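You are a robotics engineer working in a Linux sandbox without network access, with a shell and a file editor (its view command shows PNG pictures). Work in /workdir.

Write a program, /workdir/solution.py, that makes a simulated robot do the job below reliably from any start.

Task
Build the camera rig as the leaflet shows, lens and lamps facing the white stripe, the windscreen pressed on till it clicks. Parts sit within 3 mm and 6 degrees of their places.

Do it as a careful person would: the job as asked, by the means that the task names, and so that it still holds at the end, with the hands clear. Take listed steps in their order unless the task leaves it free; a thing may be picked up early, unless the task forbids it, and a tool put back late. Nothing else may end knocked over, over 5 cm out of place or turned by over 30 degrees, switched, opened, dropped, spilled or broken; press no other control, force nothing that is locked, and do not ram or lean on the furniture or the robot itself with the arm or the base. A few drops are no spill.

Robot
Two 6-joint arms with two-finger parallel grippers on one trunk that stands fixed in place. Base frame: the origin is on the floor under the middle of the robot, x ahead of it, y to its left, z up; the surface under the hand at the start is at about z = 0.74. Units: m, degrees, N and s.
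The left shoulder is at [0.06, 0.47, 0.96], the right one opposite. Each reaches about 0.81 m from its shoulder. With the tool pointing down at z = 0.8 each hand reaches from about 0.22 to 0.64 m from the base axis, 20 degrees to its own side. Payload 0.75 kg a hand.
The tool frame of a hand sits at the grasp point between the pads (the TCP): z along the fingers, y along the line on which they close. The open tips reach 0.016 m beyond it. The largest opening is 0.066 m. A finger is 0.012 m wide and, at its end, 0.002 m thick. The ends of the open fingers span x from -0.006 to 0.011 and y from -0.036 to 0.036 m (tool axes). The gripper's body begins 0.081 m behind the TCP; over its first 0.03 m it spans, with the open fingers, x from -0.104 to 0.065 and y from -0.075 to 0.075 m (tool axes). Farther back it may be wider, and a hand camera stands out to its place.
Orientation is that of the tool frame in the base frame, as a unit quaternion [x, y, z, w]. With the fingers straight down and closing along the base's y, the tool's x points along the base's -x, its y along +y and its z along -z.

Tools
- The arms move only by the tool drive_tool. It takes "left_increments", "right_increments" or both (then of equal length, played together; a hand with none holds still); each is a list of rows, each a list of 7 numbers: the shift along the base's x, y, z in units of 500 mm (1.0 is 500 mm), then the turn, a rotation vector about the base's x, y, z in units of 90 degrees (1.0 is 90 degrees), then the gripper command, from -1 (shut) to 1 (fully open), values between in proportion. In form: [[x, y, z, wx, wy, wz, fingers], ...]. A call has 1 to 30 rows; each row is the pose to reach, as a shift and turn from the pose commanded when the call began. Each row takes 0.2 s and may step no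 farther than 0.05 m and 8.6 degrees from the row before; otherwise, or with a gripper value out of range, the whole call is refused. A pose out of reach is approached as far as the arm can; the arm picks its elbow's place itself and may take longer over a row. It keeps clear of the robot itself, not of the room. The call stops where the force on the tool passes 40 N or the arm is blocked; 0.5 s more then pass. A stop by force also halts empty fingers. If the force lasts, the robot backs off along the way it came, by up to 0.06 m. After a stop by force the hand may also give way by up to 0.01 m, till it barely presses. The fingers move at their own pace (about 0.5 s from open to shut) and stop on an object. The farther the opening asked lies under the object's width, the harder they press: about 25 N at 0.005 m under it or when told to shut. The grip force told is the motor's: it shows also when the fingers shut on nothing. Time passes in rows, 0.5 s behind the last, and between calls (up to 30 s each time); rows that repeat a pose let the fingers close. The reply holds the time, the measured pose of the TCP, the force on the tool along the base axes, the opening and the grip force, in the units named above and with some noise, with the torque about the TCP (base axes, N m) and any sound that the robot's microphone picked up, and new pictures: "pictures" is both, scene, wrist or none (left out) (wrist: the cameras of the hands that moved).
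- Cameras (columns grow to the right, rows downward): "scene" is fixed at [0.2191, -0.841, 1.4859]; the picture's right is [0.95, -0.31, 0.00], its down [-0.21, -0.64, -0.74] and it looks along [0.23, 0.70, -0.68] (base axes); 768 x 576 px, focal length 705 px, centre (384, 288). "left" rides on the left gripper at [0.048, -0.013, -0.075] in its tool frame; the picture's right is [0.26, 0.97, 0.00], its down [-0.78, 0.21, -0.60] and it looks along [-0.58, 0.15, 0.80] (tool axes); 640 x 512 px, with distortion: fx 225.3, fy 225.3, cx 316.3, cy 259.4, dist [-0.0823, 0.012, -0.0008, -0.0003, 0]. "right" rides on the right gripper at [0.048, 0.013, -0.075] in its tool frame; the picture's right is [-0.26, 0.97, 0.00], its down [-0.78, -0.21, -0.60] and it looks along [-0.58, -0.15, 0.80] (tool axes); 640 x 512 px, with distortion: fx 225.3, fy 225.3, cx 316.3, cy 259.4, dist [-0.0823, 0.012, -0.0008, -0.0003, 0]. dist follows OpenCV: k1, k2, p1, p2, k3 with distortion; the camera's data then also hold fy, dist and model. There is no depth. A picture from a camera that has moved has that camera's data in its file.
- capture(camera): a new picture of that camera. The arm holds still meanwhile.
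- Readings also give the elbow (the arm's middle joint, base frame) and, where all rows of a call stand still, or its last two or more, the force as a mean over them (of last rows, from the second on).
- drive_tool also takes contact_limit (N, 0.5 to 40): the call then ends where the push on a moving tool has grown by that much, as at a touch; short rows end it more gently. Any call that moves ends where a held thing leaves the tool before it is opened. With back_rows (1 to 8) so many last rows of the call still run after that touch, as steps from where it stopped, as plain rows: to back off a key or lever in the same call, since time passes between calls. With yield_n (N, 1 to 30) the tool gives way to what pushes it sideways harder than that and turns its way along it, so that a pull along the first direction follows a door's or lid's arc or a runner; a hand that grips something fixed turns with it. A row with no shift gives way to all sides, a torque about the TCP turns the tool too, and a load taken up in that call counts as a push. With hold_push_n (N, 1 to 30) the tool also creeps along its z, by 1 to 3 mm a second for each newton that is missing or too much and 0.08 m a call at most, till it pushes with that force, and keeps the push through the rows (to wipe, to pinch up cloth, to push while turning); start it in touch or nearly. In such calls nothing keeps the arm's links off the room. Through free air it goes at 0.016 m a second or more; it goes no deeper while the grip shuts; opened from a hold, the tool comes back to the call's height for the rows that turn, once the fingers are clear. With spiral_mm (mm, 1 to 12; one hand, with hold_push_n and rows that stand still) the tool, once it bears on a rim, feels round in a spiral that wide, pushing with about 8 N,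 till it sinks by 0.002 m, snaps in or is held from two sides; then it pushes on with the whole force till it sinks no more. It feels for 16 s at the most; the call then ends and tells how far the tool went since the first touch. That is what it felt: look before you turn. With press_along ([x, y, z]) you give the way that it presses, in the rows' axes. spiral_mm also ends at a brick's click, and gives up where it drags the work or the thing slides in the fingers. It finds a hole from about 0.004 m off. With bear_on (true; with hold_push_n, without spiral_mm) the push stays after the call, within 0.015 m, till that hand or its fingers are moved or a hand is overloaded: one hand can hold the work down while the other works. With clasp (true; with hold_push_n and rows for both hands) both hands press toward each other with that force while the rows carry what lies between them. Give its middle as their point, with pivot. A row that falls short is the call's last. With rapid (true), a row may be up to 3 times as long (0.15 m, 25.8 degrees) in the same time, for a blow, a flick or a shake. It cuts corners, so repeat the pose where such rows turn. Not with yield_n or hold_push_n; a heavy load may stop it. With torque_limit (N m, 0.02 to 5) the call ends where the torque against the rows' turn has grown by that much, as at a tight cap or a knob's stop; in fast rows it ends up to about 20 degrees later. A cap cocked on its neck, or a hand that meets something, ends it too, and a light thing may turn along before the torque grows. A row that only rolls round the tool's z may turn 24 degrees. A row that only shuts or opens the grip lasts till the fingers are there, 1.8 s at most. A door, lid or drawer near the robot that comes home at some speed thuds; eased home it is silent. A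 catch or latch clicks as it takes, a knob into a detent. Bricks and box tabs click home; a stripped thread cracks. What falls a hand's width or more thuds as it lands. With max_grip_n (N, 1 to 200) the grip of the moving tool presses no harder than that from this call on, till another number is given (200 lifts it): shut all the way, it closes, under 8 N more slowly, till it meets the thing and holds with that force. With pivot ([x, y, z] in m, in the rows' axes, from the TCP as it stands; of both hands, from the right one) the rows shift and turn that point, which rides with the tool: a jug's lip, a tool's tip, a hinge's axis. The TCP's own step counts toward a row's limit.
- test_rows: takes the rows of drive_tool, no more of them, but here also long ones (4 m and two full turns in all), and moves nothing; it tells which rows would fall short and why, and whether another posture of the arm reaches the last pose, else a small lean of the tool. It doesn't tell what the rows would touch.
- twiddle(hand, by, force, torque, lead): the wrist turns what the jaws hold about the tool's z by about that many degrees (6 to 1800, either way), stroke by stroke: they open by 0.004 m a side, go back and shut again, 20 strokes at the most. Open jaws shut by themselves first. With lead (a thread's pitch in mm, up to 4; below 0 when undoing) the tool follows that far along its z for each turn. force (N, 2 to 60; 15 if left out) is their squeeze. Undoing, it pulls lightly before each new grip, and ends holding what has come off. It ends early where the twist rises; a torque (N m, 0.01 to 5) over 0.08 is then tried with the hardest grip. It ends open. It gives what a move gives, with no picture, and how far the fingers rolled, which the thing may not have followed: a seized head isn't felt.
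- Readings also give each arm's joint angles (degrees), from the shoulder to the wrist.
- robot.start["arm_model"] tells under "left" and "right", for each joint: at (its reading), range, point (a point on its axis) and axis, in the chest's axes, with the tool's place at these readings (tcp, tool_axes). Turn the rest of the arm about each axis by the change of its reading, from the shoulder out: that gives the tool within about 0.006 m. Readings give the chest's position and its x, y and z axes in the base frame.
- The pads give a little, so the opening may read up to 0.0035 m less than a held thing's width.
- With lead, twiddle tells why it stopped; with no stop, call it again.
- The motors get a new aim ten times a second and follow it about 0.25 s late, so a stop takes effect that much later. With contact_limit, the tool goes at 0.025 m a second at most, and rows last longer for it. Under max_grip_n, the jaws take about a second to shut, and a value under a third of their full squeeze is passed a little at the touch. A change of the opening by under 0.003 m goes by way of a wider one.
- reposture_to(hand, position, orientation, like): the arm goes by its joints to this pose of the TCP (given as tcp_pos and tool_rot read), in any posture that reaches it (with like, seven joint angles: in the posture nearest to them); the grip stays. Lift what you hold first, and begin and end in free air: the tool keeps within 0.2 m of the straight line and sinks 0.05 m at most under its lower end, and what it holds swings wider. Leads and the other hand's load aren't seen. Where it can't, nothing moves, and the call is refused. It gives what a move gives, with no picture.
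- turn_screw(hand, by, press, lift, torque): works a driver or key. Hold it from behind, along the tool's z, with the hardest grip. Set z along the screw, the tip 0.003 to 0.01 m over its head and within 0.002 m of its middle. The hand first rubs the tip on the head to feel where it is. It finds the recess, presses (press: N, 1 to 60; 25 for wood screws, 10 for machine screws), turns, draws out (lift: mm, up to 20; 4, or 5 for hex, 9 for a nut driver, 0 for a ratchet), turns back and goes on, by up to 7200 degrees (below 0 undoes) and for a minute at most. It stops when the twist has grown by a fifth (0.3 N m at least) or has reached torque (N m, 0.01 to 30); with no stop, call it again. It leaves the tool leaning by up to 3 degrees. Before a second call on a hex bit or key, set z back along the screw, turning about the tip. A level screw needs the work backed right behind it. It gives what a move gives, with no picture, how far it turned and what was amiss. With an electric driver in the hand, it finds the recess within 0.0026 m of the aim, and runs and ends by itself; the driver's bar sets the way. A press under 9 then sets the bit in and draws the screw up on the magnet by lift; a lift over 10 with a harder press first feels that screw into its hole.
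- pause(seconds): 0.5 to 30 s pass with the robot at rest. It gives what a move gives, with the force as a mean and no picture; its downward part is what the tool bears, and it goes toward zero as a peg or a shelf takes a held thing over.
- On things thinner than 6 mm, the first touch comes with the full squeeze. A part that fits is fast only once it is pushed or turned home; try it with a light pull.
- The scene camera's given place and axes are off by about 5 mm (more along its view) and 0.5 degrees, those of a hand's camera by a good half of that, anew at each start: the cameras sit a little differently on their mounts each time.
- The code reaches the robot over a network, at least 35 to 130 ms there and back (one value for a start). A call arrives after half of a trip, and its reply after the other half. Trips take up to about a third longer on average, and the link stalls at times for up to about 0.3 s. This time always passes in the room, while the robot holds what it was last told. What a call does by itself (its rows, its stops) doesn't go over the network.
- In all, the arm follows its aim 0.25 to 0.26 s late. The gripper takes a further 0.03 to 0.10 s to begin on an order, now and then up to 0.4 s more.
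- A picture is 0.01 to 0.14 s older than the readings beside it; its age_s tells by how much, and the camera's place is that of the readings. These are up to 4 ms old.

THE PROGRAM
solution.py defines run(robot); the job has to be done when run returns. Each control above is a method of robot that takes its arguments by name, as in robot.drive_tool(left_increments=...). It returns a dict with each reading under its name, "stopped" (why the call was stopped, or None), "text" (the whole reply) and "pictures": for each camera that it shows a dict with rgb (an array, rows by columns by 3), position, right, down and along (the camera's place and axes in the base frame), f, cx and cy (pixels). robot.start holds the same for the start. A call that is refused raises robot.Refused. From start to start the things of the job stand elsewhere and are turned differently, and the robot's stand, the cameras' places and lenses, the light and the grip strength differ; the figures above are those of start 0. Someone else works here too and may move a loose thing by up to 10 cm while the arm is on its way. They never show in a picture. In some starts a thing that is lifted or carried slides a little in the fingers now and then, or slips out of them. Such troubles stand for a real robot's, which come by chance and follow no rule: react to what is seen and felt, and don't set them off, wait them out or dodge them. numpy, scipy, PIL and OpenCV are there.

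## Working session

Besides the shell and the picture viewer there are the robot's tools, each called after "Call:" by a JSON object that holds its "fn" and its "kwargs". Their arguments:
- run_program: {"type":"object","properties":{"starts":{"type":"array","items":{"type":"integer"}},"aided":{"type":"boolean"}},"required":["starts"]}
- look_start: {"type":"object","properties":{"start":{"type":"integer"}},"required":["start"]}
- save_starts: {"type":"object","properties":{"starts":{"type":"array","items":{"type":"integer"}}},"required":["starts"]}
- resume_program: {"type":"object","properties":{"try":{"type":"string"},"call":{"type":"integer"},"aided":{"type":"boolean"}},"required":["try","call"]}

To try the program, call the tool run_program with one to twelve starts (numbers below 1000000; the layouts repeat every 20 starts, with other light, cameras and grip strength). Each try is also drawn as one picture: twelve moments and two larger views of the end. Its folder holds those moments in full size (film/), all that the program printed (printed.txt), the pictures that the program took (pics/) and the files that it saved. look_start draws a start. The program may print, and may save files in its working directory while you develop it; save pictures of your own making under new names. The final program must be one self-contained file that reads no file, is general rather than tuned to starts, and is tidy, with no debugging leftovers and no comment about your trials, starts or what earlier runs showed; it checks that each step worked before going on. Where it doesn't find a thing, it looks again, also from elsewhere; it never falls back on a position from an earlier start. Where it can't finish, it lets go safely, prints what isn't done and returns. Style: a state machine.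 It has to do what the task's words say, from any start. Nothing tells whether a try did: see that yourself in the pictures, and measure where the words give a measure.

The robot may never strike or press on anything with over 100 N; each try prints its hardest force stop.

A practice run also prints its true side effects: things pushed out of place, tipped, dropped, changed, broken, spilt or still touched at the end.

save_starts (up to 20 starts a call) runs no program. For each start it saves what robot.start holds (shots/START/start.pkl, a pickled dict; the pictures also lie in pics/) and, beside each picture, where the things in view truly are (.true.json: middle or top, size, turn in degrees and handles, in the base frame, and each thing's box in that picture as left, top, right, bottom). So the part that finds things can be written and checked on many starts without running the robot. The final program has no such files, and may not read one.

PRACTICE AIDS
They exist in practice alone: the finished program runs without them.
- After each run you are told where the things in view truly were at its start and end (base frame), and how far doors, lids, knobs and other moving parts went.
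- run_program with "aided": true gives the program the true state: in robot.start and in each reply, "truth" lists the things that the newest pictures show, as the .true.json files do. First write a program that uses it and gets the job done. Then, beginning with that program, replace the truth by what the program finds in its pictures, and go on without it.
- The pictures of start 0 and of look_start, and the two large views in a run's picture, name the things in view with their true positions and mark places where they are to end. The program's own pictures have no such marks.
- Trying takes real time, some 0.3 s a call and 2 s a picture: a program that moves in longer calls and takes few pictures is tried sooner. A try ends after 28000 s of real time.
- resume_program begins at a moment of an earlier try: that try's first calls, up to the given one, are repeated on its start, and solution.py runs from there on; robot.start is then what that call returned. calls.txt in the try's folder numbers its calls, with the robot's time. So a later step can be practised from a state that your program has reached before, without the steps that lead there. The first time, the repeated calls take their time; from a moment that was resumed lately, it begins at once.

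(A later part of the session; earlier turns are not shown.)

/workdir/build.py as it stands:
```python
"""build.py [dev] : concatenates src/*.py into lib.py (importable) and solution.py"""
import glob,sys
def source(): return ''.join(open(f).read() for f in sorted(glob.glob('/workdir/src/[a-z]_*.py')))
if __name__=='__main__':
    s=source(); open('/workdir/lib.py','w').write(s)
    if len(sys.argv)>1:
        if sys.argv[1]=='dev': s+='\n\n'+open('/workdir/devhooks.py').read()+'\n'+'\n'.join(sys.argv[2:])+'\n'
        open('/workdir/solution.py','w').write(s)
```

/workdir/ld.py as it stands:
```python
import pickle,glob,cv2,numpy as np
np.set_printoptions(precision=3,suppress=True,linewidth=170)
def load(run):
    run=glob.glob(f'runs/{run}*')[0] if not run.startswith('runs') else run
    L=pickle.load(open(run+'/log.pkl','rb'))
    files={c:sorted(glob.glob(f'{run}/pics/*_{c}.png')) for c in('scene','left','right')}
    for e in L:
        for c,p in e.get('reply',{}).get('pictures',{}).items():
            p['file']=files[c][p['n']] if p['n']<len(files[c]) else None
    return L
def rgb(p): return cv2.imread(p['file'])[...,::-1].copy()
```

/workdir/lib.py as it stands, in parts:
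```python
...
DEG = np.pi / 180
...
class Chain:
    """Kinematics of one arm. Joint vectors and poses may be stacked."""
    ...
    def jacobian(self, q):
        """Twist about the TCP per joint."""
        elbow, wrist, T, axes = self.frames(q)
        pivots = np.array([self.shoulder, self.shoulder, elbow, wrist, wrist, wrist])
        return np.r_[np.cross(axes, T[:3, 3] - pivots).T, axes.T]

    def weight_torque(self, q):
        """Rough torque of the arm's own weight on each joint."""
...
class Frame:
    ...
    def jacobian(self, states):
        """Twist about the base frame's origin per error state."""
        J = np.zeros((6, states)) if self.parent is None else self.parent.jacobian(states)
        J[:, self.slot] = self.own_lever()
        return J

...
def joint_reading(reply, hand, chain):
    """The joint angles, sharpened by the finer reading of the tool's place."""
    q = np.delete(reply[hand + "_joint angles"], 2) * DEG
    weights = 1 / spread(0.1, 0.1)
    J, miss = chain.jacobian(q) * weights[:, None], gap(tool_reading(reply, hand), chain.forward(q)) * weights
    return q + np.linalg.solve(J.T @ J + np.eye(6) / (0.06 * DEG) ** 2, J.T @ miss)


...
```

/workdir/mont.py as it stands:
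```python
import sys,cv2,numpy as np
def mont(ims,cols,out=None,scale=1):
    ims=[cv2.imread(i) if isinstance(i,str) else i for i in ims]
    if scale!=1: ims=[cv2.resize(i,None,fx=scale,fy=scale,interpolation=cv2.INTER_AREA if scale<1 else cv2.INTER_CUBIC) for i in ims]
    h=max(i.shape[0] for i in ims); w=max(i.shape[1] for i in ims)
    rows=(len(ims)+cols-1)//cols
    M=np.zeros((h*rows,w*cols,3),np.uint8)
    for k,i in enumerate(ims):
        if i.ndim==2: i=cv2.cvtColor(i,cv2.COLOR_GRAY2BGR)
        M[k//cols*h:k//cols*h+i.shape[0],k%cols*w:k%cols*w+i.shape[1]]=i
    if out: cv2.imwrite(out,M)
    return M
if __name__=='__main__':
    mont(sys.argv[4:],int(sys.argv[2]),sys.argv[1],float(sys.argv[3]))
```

```bash
cd /workdir
cat > k1.py <<'EOF'
from tv import *
for run in ('008','006','005'):
    L=load(run);X={}
    for a,b in zip(L,L[1:]):
        if b['call']=='note' and 'qcmd' in b:
            h=b['h'];ch=Chain([.06,.47 if h=='left' else -.47,.96],-1 if h=='left' else 1);r=a['reply'];q=joint_reading(r,h,ch)
            X.setdefault(h,[]).append(np.r_[b['qcmd']-q,ch.jacobian(q).T@np.r_[r[h+'_ft_force'],r[h+'_wrist_torque']],ch.weight_torque(q),q])
    for h,x in X.items():
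        x=np.array(x);print(run,h,len(x))
        for j in range(6):
            A=np.c_[x[:,j],x[:,12+j],np.ones(len(x))];c=np.linalg.lstsq(A,x[:,6+j],rcond=None)[0];print('  j',j+1,c.round(2),'res',(x[:,6+j]-A@c).std().round(3),'lead sd',(x[:,j].std()/DEG).round(2),'mean',(x[:,j].mean()/DEG).round(2),'tau sd',x[:,6+j].std().round(3))
        if run=='008': print((np.c_[np.diff(x[:,18:]+x[:,:6],axis=0),np.diff(x[:,18:],axis=0),x[1:,:6]]/DEG).round(2)[:36])
EOF
python k1.py
```

```text
008 left 1
  j 1 [0.   0.   0.12] res 0.0 lead sd 0.0 mean 0.21 tau sd 0.0
  j 2 [ 0.   -0.08 -0.04] res 0.0 lead sd 0.0 mean -0.46 tau sd 0.0
  j 3 [-0.   -0.23 -0.06] res 0.0 lead sd 0.0 mean 1.34 tau sd 0.0
  j 4 [ 0.   -0.    0.09] res 0.0 lead sd 0.0 mean 0.01 tau sd 0.0
  j 5 [ 0.01 -0.05 -0.57] res 0.0 lead sd 0.0 mean -1.16 tau sd 0.0
  j 6 [0.   0.   0.03] res 0.0 lead sd 0.0 mean 0.04 tau sd 0.0
[]
008 right 61
  j 1 [-35.28   0.    -0.07] res 0.402 lead sd 0.14 mean 0.11 tau sd 0.412
  j 2 [-51.61  -0.02  -0.59] res 0.487 lead sd 0.66 mean -0.73 tau sd 0.772
  j 3 [-33.65   3.4  -14.21] res 0.676 lead sd 0.51 mean 0.6 tau sd 0.756
  j 4 [-4.92  0.04  0.07] res 0.108 lead sd 0.25 mean 0.48 tau sd 0.111
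  j 5 [-16.04   5.08  -1.76] res 0.483 lead sd 0.26 mean -1.39 tau sd 0.508
  j 6 [ 0.97 -0.75 -0.  ] res 0.023 lead sd 0.29 mean -0.34 tau sd 0.024
[[ -9.84  -5.47   6.23  -0.01  -0.86  -9.8   -9.81  -5.74   6.52  -0.03  -0.94  -9.83  -0.17  -0.9    1.82  -0.22  -2.03   0.17]
 [ 46.08  51.65 -53.44  21.23 -14.13 -24.67  45.95  50.93 -51.2   20.68 -15.29 -24.11  -0.04  -0.18  -0.42   0.34  -0.87  -0.39]
 [ 15.36  17.22 -17.81   7.08  -4.71  -8.22  15.49  17.46 -19.31   6.88  -3.5   -7.9   -0.16  -0.42   1.07   0.53  -2.09  -0.71]
 [  0.     2.97  13.9    4.27 -14.57  -9.51  -0.25   2.38  14.78   4.45 -15.41 -10.37   0.09   0.16   0.19   0.35  -1.25   0.14]
 [ -0.11  -0.     0.11   0.07  -0.03  -0.18  -0.33  -0.2    0.17  -0.12  -0.13   0.2    0.3    0.35   0.12   0.54  -1.15  -0.24]
 [  0.35  -0.2    0.16  -0.11  -0.15   0.36   0.49   0.18  -0.62  -0.39   0.1    0.88   0.15  -0.03   0.9    0.82  -1.4   -0.75]
 [ -0.19   0.41  -0.67  -0.04   0.32  -0.01  -0.18   0.35  -0.43   0.1    0.13  -0.39   0.15   0.03   0.67   0.68  -1.21  -0.38]
 [ -0.06   0.33  -0.49  -0.04   0.16   0.04  -0.27   0.55  -0.62   0.1    0.3   -0.09   0.36  -0.18   0.79   0.55  -1.35  -0.24]
 [ -0.24  -0.57   0.88   0.18  -0.14  -0.44  -0.08  -0.65   0.64  -0.01   0.12  -0.     0.2   -0.1    1.04   0.73  -1.61  -0.68]
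 [  0.46  -0.     0.05  -0.12  -0.28   0.42   0.5    0.1    0.04  -0.    -0.44   0.08   0.16  -0.2    1.05   0.62  -1.45  -0.34]
 [ -0.18  -0.13   0.36   0.14  -0.1   -0.33  -0.33   0.1    0.15   0.03  -0.06   0.02   0.3   -0.43   1.26   0.72  -1.49  -0.69]
 [  0.13  -0.03  -0.09  -0.08   0.04   0.21   0.36   0.18   1.07   0.29  -0.32  -0.38   0.08  -0.64   0.1    0.35  -1.14  -0.1 ]
 [ -0.23   0.17  -0.39  -0.01   0.31  -0.08  -0.41   0.21  -0.28   0.09   0.3   -0.2    0.26  -0.68  -0.01   0.25  -1.13   0.02]
 [  0.     0.47  -0.79  -0.11   0.27   0.21   0.05   0.62  -1.4   -0.39   0.68   0.6    0.21  -0.83   0.59   0.53  -1.54  -0.36]
 [ -0.02  -0.35   0.78   0.16  -0.35  -0.29   0.1   -0.33   0.71   0.22  -0.56  -0.42   0.09  -0.86   0.66   0.47  -1.33  -0.24]
 [  0.04   0.09  -0.21  -0.05   0.08   0.11  -0.18   0.35  -0.15  -0.02   0.26  -0.1    0.31  -1.11   0.59   0.43  -1.51  -0.03]
 [  0.18  -0.    -0.14  -0.1    0.03   0.27   0.37  -0.2    0.34  -0.02  -0.36   0.48   0.13  -0.92   0.11   0.35  -1.13  -0.23]
 [ -0.07  -0.24   0.58   0.14  -0.25  -0.29   0.1   -0.04   0.28   0.2    0.05  -0.28  -0.04  -1.12   0.41   0.3   -1.43  -0.25]
 [ -0.14   0.03  -0.07   0.03   0.11  -0.11  -0.47  -0.8   -0.58  -0.2    0.14   0.09   0.29  -0.29   0.92   0.52  -1.46  -0.44]
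 [ -0.12   0.14  -0.31  -0.03   0.2   -0.    -0.03  -0.03  -0.08  -0.07   0.02  -0.19   0.2   -0.13   0.69   0.57  -1.28  -0.25]
 [  0.42  -0.25   0.42  -0.06  -0.36   0.3    0.22  -0.11  -0.13  -0.11   0.08   0.39   0.4   -0.26   1.24   0.62  -1.72  -0.34]
 [ -0.03   0.19  -0.18   0.01   0.01  -0.03   0.15   0.25  -0.    -0.22  -0.22   0.4    0.22  -0.32   1.06   0.85  -1.49  -0.77]
 [ -0.27  -0.38   0.61   0.16  -0.06  -0.41  -0.3   -0.65   0.93   0.52  -0.16  -0.78   0.25  -0.05   0.74   0.49  -1.39  -0.4 ]
 [ -0.1    0.41  -0.67  -0.07   0.27   0.07  -0.08   0.69  -1.15  -0.19   0.66   0.3    0.24  -0.33   1.22   0.62  -1.78  -0.63]
 [  0.09  -0.31   0.56   0.06  -0.26  -0.07   0.18  -0.44   0.89   0.13  -0.63  -0.49   0.15  -0.19   0.9    0.56  -1.42  -0.21]
 [  0.     0.13   0.16   0.11  -0.24  -0.19  -0.04   0.01   0.25   0.17  -0.17  -0.31   0.19  -0.08   0.81   0.49  -1.49  -0.09]
 [  0.     0.13   0.16   0.11  -0.24  -0.19   0.02   0.26   0.     0.07  -0.17  -0.2    0.17  -0.21   0.97   0.53  -1.56  -0.08]
 [  0.     0.13   0.16   0.11  -0.24  -0.19  -0.01   0.03   0.28   0.03  -0.29  -0.08   0.18  -0.11   0.85   0.61  -1.5   -0.19]
 [  0.     0.13   0.15   0.11  -0.24  -0.19   0.02   0.12   0.06   0.1   -0.14  -0.11   0.16  -0.1    0.94   0.62  -1.6   -0.27]
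 [  0.     0.13   0.15   0.11  -0.24  -0.19  -0.     0.23   0.1    0.13  -0.31  -0.21   0.17  -0.2    0.98   0.6   -1.52  -0.25]
 [  0.     0.14   0.15   0.11  -0.24  -0.19  -0.01   0.03   0.44   0.16  -0.36  -0.22   0.18  -0.09   0.69   0.54  -1.4   -0.22]
 [  0.     0.14   0.14   0.11  -0.23  -0.19   0.01   0.14   0.04   0.01  -0.09   0.03   0.16  -0.09   0.79   0.64  -1.54  -0.44]
 [  0.     0.14   0.14   0.11  -0.23  -0.19   0.     0.09   0.02   0.08  -0.25  -0.22   0.16  -0.04   0.91   0.67  -1.53  -0.4 ]
 [ -0.17  -0.66   1.21   0.62  -1.07  -0.52  -0.02   0.07   1.29   0.62  -1.21  -0.5    0.01  -0.77   0.84   0.67  -1.38  -0.43]
 [ -0.13  -0.68  -0.08  -0.09   0.14   0.07  -0.    -0.02   0.31  -0.    -0.08   0.21  -0.12  -1.44   0.45   0.58  -1.16  -0.57]
 [ -0.14  -0.7   -0.28  -0.     0.13  -0.24  -0.16  -0.27   0.06   0.09   0.21  -0.2   -0.1   -1.87   0.11   0.48  -1.24  -0.62]]
006 left 6
  j 1 [24.59  0.   -0.03] res 0.102 lead sd 0.14 mean 0.1 tau sd 0.118
  j 2 [-6.86  0.09 -0.51] res 0.111 lead sd 0.18 mean -0.4 tau sd 0.295
  j 3 [ -92.89   28.29 -113.71] res 0.106 lead sd 0.64 mean 0.4 tau sd 1.168
  j 4 [-1.54 -3.91 -0.06] res 0.037 lead sd 0.13 mean -0.16 tau sd 0.062
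  j 5 [-15.8   11.88  -1.83] res 0.124 lead sd 0.29 mean -0.64 tau sd 0.799
  j 6 [  6.51 -86.99   0.02] res 0.018 lead sd 0.18 mean 0.13 tau sd 0.02
006 right 59
  j 1 [1.84 0.   0.01] res 0.229 lead sd 0.21 mean 0.11 tau sd 0.229
  j 2 [-15.56  -0.03   0.47] res 0.565 lead sd 0.96 mean -0.23 tau sd 0.612
  j 3 [-23.05  -0.09   0.69] res 1.051 lead sd 0.71 mean 0.08 tau sd 1.092
  j 4 [0.43 0.29 0.01] res 0.096 lead sd 0.86 mean -0.17 tau sd 0.115
  j 5 [-18.86  -0.02  -0.34] res 0.789 lead sd 0.44 mean -1.19 tau sd 0.802
  j 6 [ 0.33 -0.01  0.  ] res 0.029 lead sd 1.05 mean 0.42 tau sd 0.029
005 left 134
  j 1 [-4.28  0.   -0.05] res 0.278 lead sd 0.41 mean 0.04 tau sd 0.279
  j 2 [-18.22  -0.1    0.63] res 0.573 lead sd 1.16 mean -0.63 tau sd 0.66
  j 3 [ 0.87  0.15 -0.65] res 0.901 lead sd 1.72 mean 0.21 tau sd 0.903
  j 4 [ 0.72  0.02 -0.  ] res 0.108 lead sd 0.84 mean -0.19 tau sd 0.109
  j 5 [-7.11  0.24 -0.24] res 0.61 lead sd 1.3 mean -0.85 tau sd 0.624
  j 6 [-0.5   0.05  0.01] res 0.029 lead sd 0.79 mean 0.26 tau sd 0.03
005 right 2
  j 1 [-213.14    0.      2.28] res 0.0 lead sd 0.02 mean 0.61 tau sd 0.083
  j 2 [ 0.   -0.14  0.53] res 0.0 lead sd 0.1 mean -0.84 tau sd 0.043
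  j 3 [15.56  1.47 -7.18] res 0.0 lead sd 0.09 mean 1.84 tau sd 0.03
  j 4 [-0.67 -8.01 -0.37] res 0.0 lead sd 0.04 mean -0.74 tau sd 0.069
  j 5 [ 6.7  11.33 -1.16] res 0.0 lead sd 0.12 mean -1.78 tau sd 0.056
  j 6 [ 0.47  0.34 -0.  ] res 0.0 lead sd 0.01 mean 0.55 tau sd 0.0
```

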